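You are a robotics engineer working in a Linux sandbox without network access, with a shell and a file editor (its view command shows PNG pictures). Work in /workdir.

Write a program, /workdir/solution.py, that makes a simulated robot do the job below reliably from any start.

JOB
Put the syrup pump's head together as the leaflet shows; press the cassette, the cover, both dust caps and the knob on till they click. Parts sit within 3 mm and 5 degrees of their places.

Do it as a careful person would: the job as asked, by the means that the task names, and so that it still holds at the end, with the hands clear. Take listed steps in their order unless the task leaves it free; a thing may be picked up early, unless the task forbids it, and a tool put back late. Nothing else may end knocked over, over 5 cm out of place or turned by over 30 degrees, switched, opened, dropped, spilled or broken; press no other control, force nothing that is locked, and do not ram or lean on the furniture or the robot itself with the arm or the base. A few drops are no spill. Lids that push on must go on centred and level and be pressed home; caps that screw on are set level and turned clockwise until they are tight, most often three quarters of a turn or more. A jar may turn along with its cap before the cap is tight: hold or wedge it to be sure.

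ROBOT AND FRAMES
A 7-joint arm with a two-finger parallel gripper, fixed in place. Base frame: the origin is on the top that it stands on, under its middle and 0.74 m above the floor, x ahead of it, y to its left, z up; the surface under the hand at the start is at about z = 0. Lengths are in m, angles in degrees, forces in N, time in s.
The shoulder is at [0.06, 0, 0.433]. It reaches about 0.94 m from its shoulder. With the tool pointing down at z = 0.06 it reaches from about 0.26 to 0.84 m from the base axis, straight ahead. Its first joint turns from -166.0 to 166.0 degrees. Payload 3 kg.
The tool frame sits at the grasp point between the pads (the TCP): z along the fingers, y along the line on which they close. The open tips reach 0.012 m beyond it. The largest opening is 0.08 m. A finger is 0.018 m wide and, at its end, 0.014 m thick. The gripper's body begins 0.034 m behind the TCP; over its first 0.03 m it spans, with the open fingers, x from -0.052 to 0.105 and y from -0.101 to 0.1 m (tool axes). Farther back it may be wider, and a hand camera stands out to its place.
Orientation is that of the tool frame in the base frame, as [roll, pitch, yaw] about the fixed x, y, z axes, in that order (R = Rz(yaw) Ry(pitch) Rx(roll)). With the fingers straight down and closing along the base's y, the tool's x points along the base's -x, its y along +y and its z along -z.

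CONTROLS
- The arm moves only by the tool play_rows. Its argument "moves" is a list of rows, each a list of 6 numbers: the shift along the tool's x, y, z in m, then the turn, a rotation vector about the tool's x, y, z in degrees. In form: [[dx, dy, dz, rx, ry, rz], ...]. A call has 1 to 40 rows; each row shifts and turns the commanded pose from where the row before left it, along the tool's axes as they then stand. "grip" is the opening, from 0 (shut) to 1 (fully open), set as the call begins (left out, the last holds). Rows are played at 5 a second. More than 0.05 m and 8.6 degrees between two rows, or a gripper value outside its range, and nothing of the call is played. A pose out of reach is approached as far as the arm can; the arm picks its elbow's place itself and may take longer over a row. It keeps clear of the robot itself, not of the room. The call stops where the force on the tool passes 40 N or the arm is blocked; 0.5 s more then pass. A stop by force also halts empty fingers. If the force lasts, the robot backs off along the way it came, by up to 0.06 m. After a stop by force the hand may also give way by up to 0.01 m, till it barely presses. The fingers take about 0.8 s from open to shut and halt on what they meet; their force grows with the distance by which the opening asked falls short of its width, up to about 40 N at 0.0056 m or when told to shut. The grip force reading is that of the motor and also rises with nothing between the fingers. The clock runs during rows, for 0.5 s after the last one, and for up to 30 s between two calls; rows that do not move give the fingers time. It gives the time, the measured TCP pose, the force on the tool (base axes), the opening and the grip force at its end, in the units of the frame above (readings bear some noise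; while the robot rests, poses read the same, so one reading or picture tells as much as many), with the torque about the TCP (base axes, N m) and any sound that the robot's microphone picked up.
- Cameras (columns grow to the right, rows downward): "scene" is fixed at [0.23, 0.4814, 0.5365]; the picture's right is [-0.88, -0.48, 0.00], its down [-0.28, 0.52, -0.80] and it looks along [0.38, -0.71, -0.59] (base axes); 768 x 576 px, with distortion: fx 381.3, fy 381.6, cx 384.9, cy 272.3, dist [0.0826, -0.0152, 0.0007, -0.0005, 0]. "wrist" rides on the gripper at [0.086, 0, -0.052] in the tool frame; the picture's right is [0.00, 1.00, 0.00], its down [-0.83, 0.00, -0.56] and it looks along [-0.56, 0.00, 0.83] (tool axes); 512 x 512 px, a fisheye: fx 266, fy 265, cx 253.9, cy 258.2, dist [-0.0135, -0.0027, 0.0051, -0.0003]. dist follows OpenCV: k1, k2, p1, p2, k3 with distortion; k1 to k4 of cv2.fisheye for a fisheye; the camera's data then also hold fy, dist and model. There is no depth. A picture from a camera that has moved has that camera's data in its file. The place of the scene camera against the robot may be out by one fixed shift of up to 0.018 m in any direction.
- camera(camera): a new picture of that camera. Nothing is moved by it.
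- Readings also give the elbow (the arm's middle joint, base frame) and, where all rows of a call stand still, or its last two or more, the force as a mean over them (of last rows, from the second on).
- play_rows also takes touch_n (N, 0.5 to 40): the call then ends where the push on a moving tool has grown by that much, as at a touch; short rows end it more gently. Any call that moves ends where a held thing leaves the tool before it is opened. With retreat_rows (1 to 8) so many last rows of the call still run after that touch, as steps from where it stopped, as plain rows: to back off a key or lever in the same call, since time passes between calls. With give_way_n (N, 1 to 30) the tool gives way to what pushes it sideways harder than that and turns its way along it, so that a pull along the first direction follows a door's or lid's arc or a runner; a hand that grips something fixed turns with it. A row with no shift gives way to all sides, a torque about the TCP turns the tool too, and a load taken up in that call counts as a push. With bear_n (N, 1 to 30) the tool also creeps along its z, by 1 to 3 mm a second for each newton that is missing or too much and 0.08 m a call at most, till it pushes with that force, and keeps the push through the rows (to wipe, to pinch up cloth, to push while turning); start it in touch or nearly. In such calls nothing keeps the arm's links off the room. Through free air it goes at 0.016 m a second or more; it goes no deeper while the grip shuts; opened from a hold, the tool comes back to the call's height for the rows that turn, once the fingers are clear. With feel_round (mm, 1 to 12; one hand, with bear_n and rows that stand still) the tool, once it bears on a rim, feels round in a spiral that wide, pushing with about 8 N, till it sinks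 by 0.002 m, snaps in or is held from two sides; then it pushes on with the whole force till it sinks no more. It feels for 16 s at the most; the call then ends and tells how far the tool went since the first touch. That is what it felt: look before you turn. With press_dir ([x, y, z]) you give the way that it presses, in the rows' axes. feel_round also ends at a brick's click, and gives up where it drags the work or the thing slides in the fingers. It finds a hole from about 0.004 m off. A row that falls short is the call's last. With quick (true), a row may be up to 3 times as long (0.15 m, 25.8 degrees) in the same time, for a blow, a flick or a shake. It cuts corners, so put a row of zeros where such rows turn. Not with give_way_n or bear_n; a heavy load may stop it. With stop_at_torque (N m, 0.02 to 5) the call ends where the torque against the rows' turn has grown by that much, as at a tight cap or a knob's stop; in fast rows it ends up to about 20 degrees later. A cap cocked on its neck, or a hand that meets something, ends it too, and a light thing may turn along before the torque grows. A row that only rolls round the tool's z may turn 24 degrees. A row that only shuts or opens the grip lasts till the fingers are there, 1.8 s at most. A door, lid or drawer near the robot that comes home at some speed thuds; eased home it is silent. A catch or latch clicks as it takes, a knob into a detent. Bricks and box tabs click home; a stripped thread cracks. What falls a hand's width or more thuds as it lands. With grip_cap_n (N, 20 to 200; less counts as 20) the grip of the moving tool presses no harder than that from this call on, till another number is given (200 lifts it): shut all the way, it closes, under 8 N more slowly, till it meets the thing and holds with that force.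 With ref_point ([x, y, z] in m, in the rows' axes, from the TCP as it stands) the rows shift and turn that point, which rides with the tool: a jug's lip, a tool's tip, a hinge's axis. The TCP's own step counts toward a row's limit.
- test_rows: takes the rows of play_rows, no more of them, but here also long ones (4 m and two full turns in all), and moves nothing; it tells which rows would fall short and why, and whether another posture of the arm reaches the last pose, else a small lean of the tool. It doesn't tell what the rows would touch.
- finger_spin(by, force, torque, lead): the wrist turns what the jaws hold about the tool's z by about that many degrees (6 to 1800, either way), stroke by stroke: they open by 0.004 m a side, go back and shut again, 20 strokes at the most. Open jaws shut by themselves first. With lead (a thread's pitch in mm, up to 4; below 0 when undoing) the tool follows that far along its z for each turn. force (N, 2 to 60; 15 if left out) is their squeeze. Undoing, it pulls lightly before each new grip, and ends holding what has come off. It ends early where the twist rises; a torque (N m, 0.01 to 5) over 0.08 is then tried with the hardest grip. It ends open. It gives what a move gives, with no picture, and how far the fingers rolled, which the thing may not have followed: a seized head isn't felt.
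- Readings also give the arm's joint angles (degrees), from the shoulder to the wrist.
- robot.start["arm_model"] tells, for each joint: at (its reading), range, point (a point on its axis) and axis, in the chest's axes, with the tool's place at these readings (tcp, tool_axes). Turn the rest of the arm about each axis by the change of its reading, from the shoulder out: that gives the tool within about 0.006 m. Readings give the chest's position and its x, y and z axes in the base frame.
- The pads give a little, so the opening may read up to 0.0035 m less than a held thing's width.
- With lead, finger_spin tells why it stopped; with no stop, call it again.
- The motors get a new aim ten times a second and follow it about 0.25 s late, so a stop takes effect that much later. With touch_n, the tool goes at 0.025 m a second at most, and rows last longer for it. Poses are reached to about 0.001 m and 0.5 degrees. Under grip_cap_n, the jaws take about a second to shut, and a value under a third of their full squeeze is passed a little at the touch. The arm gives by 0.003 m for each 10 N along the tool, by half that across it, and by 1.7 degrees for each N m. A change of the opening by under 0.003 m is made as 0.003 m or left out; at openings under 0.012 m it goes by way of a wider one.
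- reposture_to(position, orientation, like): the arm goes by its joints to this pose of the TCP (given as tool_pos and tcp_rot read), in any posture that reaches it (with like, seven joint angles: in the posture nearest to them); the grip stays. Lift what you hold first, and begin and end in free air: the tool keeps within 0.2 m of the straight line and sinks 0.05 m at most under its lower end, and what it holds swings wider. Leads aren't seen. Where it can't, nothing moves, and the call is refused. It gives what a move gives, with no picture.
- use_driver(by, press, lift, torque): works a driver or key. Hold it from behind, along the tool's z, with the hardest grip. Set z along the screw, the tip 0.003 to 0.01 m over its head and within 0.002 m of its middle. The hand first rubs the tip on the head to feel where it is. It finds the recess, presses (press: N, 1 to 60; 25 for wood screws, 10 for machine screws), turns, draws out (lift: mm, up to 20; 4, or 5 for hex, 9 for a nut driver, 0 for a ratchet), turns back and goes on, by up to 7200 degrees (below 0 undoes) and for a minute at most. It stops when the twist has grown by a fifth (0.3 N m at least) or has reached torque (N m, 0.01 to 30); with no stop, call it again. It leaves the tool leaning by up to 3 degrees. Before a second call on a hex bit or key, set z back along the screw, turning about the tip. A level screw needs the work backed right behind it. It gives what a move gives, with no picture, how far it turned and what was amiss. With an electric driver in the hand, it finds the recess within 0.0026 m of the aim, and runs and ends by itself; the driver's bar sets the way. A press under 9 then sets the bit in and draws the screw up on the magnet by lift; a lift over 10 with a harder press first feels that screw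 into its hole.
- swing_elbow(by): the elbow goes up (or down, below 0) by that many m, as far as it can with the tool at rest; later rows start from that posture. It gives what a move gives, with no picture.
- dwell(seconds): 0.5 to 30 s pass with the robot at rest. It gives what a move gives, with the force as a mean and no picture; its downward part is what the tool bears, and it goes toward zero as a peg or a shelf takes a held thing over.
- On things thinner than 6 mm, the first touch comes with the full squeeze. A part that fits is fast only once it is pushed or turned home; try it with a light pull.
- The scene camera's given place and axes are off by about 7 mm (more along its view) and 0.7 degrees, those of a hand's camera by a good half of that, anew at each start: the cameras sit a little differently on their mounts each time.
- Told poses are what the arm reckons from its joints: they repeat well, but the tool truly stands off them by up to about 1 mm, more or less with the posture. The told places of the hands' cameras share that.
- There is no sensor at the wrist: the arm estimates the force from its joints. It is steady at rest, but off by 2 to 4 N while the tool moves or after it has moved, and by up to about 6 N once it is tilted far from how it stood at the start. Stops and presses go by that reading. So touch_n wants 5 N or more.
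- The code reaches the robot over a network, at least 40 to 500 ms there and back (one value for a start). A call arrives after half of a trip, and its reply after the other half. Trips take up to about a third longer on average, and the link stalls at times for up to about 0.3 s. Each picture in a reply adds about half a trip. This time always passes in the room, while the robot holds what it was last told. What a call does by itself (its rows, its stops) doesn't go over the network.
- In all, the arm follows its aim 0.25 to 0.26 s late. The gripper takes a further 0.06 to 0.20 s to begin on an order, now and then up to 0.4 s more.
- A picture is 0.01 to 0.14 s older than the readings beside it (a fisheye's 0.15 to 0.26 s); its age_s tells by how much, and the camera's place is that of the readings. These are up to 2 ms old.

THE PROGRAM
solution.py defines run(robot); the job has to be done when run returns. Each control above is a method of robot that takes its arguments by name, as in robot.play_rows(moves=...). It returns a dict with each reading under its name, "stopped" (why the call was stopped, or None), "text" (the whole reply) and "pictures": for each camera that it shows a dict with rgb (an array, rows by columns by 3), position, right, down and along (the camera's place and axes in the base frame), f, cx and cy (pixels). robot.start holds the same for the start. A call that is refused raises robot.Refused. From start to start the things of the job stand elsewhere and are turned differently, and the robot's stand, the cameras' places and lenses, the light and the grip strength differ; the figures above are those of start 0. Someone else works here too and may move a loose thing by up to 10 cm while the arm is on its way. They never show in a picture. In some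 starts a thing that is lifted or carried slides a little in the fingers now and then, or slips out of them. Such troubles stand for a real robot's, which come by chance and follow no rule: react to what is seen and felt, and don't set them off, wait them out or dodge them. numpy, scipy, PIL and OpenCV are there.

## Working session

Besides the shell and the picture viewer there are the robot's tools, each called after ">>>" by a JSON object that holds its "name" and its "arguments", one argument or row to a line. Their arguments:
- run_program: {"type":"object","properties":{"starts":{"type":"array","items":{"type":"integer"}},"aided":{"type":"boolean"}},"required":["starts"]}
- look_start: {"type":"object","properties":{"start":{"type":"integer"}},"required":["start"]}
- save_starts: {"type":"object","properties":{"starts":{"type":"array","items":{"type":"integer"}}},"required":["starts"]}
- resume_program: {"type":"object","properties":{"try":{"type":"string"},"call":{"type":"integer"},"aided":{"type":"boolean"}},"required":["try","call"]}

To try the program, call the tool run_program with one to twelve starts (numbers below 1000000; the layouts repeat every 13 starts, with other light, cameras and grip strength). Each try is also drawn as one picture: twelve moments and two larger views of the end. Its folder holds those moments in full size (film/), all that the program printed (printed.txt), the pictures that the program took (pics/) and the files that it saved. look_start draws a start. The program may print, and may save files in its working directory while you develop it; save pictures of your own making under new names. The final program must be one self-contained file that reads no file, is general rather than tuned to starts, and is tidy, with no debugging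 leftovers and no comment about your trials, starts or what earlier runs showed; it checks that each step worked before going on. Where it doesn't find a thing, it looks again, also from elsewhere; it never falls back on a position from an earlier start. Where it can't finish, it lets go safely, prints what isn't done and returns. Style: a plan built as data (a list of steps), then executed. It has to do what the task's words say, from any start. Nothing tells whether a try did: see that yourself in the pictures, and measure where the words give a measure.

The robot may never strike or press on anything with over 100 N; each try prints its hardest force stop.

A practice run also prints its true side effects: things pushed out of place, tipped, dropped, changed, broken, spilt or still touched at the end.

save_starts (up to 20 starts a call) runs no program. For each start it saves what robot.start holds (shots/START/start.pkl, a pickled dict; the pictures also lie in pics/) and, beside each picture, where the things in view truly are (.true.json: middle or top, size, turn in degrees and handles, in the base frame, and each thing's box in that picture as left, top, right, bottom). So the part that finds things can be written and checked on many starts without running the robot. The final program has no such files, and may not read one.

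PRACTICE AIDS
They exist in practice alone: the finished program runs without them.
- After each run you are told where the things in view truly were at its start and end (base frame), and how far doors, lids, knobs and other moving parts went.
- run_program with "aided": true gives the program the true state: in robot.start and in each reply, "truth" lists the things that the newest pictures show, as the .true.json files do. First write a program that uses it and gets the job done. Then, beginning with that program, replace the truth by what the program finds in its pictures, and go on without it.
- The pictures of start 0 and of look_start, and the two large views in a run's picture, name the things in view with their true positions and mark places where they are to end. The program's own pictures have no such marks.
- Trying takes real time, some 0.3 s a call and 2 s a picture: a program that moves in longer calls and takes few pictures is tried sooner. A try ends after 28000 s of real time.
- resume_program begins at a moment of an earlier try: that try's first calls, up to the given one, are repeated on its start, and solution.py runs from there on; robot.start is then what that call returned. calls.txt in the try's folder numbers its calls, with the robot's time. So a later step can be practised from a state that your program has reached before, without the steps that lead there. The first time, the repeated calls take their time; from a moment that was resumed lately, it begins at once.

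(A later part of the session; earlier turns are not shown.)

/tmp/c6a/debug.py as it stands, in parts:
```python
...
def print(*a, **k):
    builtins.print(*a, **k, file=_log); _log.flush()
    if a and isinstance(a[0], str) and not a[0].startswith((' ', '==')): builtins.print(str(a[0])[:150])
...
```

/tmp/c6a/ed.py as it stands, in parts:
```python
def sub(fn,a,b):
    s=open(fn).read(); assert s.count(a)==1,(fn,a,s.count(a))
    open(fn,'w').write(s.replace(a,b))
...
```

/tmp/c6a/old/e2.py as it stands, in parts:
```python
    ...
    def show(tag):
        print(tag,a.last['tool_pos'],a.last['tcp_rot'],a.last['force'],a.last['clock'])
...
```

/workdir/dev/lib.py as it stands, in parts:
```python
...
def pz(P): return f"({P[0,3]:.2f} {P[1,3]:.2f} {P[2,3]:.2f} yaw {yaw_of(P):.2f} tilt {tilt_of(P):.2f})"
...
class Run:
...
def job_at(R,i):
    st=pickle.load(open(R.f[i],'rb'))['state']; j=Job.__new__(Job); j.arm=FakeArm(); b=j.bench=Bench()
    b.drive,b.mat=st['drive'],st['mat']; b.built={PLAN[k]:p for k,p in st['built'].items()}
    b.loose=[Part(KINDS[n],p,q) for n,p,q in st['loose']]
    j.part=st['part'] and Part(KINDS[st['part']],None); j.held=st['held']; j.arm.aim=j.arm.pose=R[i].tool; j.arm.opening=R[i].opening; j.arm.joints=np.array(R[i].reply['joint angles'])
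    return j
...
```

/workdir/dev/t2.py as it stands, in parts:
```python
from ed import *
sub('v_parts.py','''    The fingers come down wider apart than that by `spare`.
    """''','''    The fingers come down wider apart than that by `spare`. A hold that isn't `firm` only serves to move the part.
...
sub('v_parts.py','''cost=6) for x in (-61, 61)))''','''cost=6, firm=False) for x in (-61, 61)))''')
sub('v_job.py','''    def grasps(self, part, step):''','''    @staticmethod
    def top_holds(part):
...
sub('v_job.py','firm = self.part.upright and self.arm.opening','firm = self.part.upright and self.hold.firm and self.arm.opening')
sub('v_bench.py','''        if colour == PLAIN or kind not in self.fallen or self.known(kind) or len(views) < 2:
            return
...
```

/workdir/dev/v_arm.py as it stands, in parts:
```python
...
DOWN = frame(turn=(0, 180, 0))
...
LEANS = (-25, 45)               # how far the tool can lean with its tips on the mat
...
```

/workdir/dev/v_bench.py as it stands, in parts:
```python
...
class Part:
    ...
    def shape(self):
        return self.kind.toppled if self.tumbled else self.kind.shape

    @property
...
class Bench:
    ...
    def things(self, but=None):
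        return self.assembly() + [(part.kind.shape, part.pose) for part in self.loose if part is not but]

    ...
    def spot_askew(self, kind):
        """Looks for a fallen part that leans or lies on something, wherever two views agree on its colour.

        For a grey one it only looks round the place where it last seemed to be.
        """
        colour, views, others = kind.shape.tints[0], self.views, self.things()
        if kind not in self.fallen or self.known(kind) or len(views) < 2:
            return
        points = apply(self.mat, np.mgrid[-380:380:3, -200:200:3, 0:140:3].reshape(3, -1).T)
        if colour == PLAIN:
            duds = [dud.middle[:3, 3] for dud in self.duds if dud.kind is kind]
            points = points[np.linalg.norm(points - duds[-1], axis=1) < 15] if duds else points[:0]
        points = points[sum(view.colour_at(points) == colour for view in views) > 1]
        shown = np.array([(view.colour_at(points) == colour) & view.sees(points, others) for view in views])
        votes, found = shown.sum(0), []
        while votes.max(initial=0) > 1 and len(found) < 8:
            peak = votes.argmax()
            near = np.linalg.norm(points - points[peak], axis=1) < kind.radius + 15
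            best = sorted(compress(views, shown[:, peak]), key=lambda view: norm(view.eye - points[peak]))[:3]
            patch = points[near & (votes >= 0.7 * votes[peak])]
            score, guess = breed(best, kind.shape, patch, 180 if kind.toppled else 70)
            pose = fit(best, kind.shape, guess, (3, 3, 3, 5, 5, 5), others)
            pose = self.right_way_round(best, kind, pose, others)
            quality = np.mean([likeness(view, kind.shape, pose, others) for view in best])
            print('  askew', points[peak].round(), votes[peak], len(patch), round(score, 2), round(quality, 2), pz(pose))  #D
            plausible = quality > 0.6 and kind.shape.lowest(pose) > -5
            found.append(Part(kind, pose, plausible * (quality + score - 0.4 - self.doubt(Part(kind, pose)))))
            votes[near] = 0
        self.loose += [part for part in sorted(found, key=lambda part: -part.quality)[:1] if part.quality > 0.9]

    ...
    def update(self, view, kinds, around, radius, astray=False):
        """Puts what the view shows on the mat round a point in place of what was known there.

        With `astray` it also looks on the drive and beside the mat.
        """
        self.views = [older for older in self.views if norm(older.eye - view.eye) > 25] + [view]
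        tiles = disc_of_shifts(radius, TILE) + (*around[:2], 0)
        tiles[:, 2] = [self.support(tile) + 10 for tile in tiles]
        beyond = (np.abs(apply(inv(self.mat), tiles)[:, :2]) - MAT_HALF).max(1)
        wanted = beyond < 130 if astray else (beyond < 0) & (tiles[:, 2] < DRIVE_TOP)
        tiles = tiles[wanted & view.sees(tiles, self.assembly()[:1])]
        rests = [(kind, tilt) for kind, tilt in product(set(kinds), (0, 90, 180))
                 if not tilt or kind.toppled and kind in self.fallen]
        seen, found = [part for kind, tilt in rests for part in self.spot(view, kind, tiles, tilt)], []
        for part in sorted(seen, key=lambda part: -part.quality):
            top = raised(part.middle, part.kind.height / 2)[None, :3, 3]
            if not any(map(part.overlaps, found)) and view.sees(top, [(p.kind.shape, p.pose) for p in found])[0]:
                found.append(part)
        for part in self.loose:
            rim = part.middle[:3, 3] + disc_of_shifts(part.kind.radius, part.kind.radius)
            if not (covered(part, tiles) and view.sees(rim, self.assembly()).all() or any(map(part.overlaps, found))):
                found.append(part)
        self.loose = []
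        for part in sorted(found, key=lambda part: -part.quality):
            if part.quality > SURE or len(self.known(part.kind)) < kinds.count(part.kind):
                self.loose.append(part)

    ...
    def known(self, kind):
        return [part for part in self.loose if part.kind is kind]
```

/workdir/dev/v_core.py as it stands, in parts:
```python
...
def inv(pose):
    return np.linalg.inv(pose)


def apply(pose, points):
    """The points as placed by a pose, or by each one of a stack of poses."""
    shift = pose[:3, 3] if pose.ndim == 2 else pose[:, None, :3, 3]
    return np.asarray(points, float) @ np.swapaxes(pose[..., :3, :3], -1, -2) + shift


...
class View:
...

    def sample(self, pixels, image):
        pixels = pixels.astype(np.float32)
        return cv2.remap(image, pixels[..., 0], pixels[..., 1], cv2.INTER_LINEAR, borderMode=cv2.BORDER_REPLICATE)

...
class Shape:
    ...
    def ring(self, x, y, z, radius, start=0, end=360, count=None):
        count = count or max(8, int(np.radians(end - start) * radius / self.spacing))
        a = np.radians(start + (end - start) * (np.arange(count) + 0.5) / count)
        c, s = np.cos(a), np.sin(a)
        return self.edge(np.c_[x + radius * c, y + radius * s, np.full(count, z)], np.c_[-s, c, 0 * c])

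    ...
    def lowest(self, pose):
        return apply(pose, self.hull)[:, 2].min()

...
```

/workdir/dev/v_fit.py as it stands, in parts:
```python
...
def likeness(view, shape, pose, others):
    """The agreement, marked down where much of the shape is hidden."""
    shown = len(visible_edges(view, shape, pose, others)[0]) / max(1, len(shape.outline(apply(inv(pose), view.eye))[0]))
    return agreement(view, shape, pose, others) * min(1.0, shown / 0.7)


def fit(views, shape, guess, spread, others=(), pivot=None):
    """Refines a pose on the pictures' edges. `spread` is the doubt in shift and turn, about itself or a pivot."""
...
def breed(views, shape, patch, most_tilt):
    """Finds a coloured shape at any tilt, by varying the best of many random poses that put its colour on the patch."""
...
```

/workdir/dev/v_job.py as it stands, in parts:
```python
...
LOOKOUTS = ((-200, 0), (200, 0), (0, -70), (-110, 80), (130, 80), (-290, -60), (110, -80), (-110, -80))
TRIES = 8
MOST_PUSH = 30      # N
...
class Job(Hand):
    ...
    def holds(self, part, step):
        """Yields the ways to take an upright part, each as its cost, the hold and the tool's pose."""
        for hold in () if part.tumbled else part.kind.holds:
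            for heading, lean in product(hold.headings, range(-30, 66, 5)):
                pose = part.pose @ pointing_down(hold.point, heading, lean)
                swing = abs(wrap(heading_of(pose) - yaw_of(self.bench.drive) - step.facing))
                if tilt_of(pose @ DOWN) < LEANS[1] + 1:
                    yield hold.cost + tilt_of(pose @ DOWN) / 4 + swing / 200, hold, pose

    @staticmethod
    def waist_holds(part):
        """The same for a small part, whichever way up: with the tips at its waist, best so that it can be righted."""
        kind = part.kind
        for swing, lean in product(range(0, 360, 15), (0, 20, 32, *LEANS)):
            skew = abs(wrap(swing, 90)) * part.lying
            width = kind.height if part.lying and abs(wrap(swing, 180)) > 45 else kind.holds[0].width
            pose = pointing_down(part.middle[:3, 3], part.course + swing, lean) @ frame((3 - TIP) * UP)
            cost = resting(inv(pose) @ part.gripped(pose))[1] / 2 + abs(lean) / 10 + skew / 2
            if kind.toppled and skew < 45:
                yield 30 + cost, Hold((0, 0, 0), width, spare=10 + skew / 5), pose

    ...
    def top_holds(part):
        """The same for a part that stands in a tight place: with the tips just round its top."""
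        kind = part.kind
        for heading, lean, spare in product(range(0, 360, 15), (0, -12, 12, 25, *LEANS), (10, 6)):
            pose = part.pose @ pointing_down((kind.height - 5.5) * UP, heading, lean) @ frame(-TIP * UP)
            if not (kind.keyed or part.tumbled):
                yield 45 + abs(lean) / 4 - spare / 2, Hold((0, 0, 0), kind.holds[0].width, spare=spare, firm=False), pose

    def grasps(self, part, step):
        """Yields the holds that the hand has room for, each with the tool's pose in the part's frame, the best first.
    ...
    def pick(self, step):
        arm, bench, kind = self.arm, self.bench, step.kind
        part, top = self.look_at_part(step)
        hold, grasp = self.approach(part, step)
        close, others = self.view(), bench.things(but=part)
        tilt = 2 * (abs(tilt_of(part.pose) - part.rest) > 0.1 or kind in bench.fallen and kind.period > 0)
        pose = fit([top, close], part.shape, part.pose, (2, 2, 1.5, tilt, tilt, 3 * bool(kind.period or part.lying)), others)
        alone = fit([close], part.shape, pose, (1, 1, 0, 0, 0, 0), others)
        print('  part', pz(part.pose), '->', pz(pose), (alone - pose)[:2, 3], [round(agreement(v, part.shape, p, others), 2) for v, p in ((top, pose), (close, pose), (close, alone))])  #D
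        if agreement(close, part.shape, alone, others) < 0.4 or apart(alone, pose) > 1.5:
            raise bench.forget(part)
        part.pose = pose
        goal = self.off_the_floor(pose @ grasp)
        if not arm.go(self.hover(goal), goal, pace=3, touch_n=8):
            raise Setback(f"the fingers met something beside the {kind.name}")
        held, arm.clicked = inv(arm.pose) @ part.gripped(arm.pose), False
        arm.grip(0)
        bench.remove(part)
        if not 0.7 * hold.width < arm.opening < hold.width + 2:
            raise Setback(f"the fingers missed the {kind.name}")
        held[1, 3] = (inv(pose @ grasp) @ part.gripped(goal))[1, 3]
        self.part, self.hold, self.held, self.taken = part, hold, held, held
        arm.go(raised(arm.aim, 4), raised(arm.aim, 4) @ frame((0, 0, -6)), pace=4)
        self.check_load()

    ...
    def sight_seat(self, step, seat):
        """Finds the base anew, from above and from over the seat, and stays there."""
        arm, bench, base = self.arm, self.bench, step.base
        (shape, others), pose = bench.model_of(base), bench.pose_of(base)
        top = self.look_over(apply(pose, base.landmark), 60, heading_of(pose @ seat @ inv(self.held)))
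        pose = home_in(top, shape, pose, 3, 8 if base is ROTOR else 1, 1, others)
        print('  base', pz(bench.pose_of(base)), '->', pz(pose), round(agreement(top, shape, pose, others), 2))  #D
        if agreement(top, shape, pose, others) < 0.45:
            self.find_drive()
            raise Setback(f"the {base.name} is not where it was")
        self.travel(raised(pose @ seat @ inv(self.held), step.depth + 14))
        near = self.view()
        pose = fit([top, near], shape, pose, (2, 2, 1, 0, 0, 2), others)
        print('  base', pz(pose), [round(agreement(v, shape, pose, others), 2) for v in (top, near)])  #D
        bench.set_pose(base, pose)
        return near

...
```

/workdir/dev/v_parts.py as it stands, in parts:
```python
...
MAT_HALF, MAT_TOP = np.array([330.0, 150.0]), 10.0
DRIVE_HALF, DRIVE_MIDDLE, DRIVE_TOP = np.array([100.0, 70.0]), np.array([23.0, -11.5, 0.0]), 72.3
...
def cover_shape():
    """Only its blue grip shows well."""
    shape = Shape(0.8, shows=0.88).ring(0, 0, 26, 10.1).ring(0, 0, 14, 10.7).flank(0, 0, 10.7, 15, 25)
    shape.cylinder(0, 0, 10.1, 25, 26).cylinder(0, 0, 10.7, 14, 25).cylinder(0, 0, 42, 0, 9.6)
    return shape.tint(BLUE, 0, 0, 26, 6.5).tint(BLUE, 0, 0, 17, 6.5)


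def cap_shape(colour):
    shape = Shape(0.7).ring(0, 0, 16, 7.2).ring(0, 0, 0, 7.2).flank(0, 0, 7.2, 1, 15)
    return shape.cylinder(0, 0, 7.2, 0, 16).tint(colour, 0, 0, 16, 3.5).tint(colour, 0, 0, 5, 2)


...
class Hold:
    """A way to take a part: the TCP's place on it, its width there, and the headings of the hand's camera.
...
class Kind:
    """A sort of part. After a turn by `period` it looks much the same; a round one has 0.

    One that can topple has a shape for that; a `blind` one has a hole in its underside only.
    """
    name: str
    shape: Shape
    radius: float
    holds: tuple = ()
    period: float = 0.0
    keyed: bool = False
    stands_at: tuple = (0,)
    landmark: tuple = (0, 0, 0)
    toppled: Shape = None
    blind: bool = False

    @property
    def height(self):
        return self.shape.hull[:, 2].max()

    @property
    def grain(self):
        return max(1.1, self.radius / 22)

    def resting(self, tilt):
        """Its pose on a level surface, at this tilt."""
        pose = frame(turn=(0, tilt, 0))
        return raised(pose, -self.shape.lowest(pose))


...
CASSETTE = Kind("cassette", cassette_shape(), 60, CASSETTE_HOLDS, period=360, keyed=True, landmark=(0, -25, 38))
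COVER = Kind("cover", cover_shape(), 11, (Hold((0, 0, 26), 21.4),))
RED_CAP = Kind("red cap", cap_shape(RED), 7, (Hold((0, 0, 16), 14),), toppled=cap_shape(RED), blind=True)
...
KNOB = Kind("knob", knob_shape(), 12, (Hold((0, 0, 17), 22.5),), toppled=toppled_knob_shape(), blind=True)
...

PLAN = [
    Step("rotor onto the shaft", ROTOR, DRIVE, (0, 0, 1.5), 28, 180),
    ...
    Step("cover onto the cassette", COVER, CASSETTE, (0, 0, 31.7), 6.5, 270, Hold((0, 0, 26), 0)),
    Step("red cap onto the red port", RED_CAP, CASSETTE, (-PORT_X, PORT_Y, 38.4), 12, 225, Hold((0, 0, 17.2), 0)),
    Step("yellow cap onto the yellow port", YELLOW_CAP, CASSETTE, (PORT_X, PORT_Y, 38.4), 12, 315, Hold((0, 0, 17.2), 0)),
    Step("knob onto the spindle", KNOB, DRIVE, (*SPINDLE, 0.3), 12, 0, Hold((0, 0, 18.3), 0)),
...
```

View /workdir/m1.png

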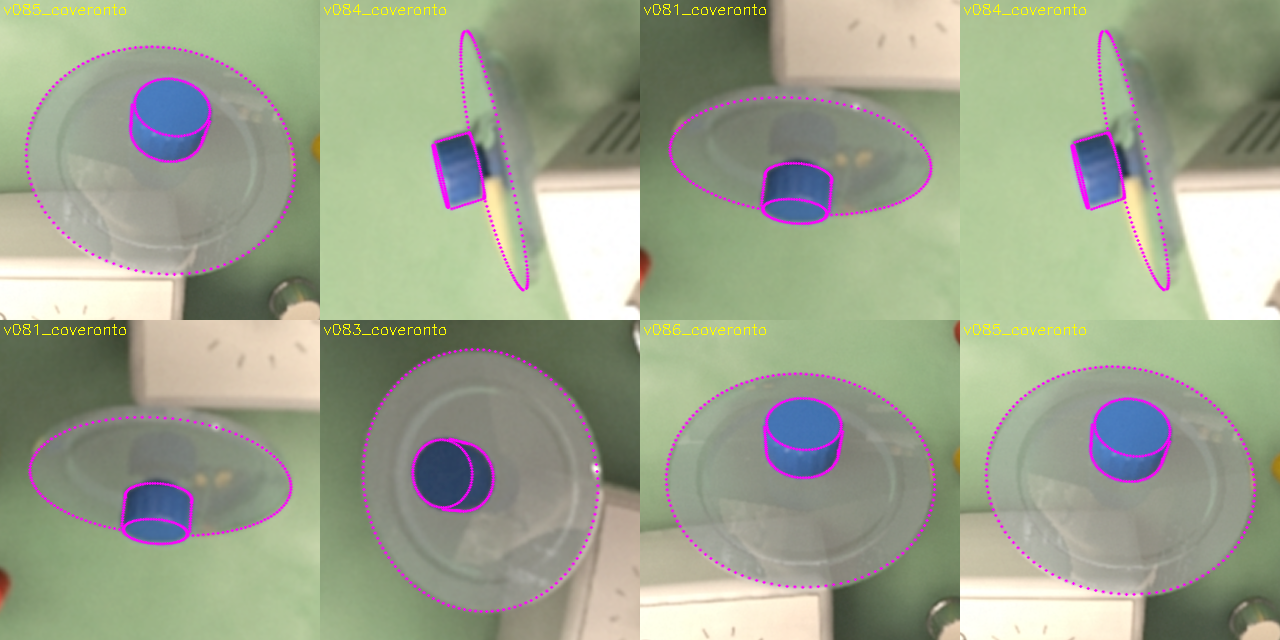

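```bash
cd /workdir/dev; cat ed.py; cat > t.py <<'E'
from ed import *
sub('v_parts.py','''def cap_shape(colour):''','''def leaning_cover_shape():
    """It takes the faint rim to tell how far it leans."""
    return cover_shape().ring(0, 0, 9.6, 42, count=130)


def cap_shape(colour):''')
sub('v_parts.py','''    One that can topple has a shape for that; a `blind` one has a hole in its underside only.
''','''    One that can topple has a shape for that, and one may have a shape for when it leans on something.
    A `blind` one has a hole in its underside only.
''')
sub('v_parts.py','''    toppled: Shape = None
''','''    toppled: Shape = None
    leaning: Shape = None
''')
sub('v_parts.py','''(Hold((0, 0, 26), 21.4),))''','''(Hold((0, 0, 26), 21.4),), leaning=leaning_cover_shape())''')
sub('v_parts.py','''PLAN = [''','''ON_CAP = Hold((0, 0, 17.2), 0)
PLAN = [''')
sub('v_parts.py','''12, 225, Hold((0, 0, 17.2), 0))''','''12, 225, ON_CAP)''')
sub('v_parts.py','''12, 315, Hold((0, 0, 17.2), 0))''','''12, 315, ON_CAP)''')
sub('v_bench.py','''        return self.kind.toppled if self.tumbled else self.kind.shape
''','''        if self.tumbled:
            return self.kind.toppled
        return self.kind.leaning if self.kind.leaning and not self.upright else self.kind.shape
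''')
sub('v_bench.py','''        colour, views, others = kind.shape.tints[0], self.views, self.things()
''','''        shape, colour, views, others = kind.leaning or kind.shape, kind.shape.tints[0], self.views, self.things()
''')
sub('v_bench.py','''breed(best, kind.shape, patch''','''breed(best, shape, patch''')
sub('v_bench.py','''pose = fit(best, kind.shape, guess,''','''pose = fit(best, shape, guess,''')
sub('v_bench.py','''[likeness(view, kind.shape, pose, others) for view in best]''','''[likeness(view, shape, pose, others) for view in best]''')
sub('v_bench.py','''quality > 0.6 and kind.shape.lowest(pose) > -5''','''quality > 0.6 and shape.lowest(pose) > -5''')
sub('v_bench.py','''        With `astray` it also looks on the drive and beside the mat.''','''        With `astray` it also looks on the drive and beside the mat, but not where the leaflet's drawings would show.''')
sub('v_bench.py','''        beyond = (np.abs(apply(inv(self.mat), tiles)[:, :2]) - MAT_HALF).max(1)
        wanted = beyond < 130 if astray else (beyond < 0) & (tiles[:, 2] < DRIVE_TOP)
''','''        places = apply(inv(self.mat), tiles)[:, :2]
        beyond = (np.abs(places) - MAT_HALF).max(1)
        wanted = (beyond < 130) & (places[:, 1] < 165) if astray else (beyond < 0) & (tiles[:, 2] < DRIVE_TOP)
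''')
sub('v_job.py','''        kind = part.kind
        for heading, lean, spare in product(range(0, 360, 15), (0, -12, 12, 25, *LEANS), (10, 6)):''','''        kind, width = part.kind, part.kind.holds[0].width
        for heading, lean, spare in product(range(0, 360, 15), (0, -12, 12, 25, *LEANS), (10, 6)):''')
sub('v_job.py','''Hold((0, 0, 0), kind.holds[0].width, spare=spare, firm=False), pose''','''Hold((0, 0, 0), width, spare=spare, firm=False), pose''')
sub('v_job.py','''        pose = fit([top, close], part.shape, part.pose, (2, 2, 1.5, tilt, tilt, 3 * bool(kind.period or part.lying)), others)
''','''        yaw = 3 * bool(kind.period or part.lying)
        pose = fit([top, close], part.shape, part.pose, (2, 2, 1.5, tilt, tilt, yaw), others)
''')
sub('v_job.py','''        arm, bench, base = self.arm, self.bench, step.base
        (shape, others)''','''        bench, base = self.bench, step.base
        (shape, others)''')
sub('v_core.py','''    def sample(self, pixels, image):''','''    @staticmethod
    def sample(pixels, image):''')
sub('v_job.py','TRIES = 8','TRIES = 10')
E
python3 t.py; cat > t.py <<'E'
from lib import *
R=Run('/workdir/runs/036_start126')
j=job_at(R,85); b=j.bench; b.loose=[p for p in b.loose if p.kind is not COVER]; b.fallen={COVER}; b.views=[R[i] for i in (81,82,83,84,85)]
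b.spot_askew(COVER); print([(p.kind.name,pz(p.pose),p.quality) for p in b.loose])
part=b.known(COVER)[0]
for h,g in islice(j.grasps(part,PLAN[7]),3): print(h.point,h.firm,pz(part.pose@g@DOWN))
R=Run('/workdir/runs/036_start118')
for i in (131,133,135):
  j=job_at(R,i); b=j.bench; b.loose=[]; b.fallen={KNOB}; b.built={k:v for k,v in b.built.items() if k.kind is not KNOB}
  b.update(R[i],[KNOB],np.array([408,30,10.]),150,True); print(i,[(p.kind.name,pz(p.pose),p.quality) for p in b.loose])
E
python3 t.py
```

```text
def sub(fn,a,b):
    s=open(fn).read(); assert s.count(a)==1,(fn,a,s.count(a))
    open(fn,'w').write(s.replace(a,b))
def between(fn,a,b,new):
    s=open(fn).read(); assert s.count(a)==1,(fn,a,s.count(a)); i=s.index(a); j=len(s) if b is None else s.index(b,i+len(a))
    open(fn,'w').write(s[:i]+new+s[j:])
  askew [ 260. -279.   52.] 4 429 1.05 0.87 (260.39 -283.54 37.17 yaw -134.05 tilt 48.96)
  askew [ 245. -276.   28.] 4 82 0.95 0.87 (260.39 -283.54 37.12 yaw -132.20 tilt 48.92)
  askew [ 249. -272.   76.] 3 2 0.89 0.55 (257.81 -280.59 37.18 yaw -32.57 tilt 35.96)
  askew [ 270. -289.   10.] 2 37 0.85 0.36 (267.78 -287.48 9.57 yaw -82.14 tilt 46.45)
  askew [ 258. -260.   10.] 2 1 0.7 0.23 (265.96 -280.46 9.95 yaw -81.35 tilt 44.82)
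  askew [ 245. -264.  103.] 2 16 0.81 0.32 (248.28 -276.89 54.58 yaw 18.31 tilt 29.09)
[('knob', '(368.81 -289.66 10.16 yaw 135.04 tilt 0.00)', 1.8677404575672925), ('red cap', '(273.25 -193.96 9.84 yaw 135.04 tilt 0.00)', 1.6589086581473564), ('knob', '(254.40 -426.87 72.34 yaw 135.05 tilt 0.00)', 1.5920686061779916), ('yellow cap', '(311.93 -232.97 9.96 yaw 135.04 tilt 0.00)', 1.5014314195307457), ('cover', '(260.39 -283.54 37.17 yaw -134.05 tilt 48.96)', np.float64(1.5195097122909909))]
(0, 0, 26) True (247.76 -268.54 54.24 yaw -46.09 tilt 4.55)
(0, 0, 26) True (247.76 -268.54 54.24 yaw -45.90 tilt 5.81)
(0, 0, 26) True (247.76 -268.54 54.24 yaw -46.28 tilt 7.58)
131 [('knob', '(368.84 -99.08 84.32 yaw 0.91 tilt 90.00)', 1.4547271706656604)]
133 [('knob', '(414.81 82.78 22.07 yaw 116.80 tilt 90.00)', 1.2333397245738282)]
135 [('knob', '(372.18 -105.19 84.43 yaw 1.05 tilt 90.00)', 1.1040633143586767)]
```

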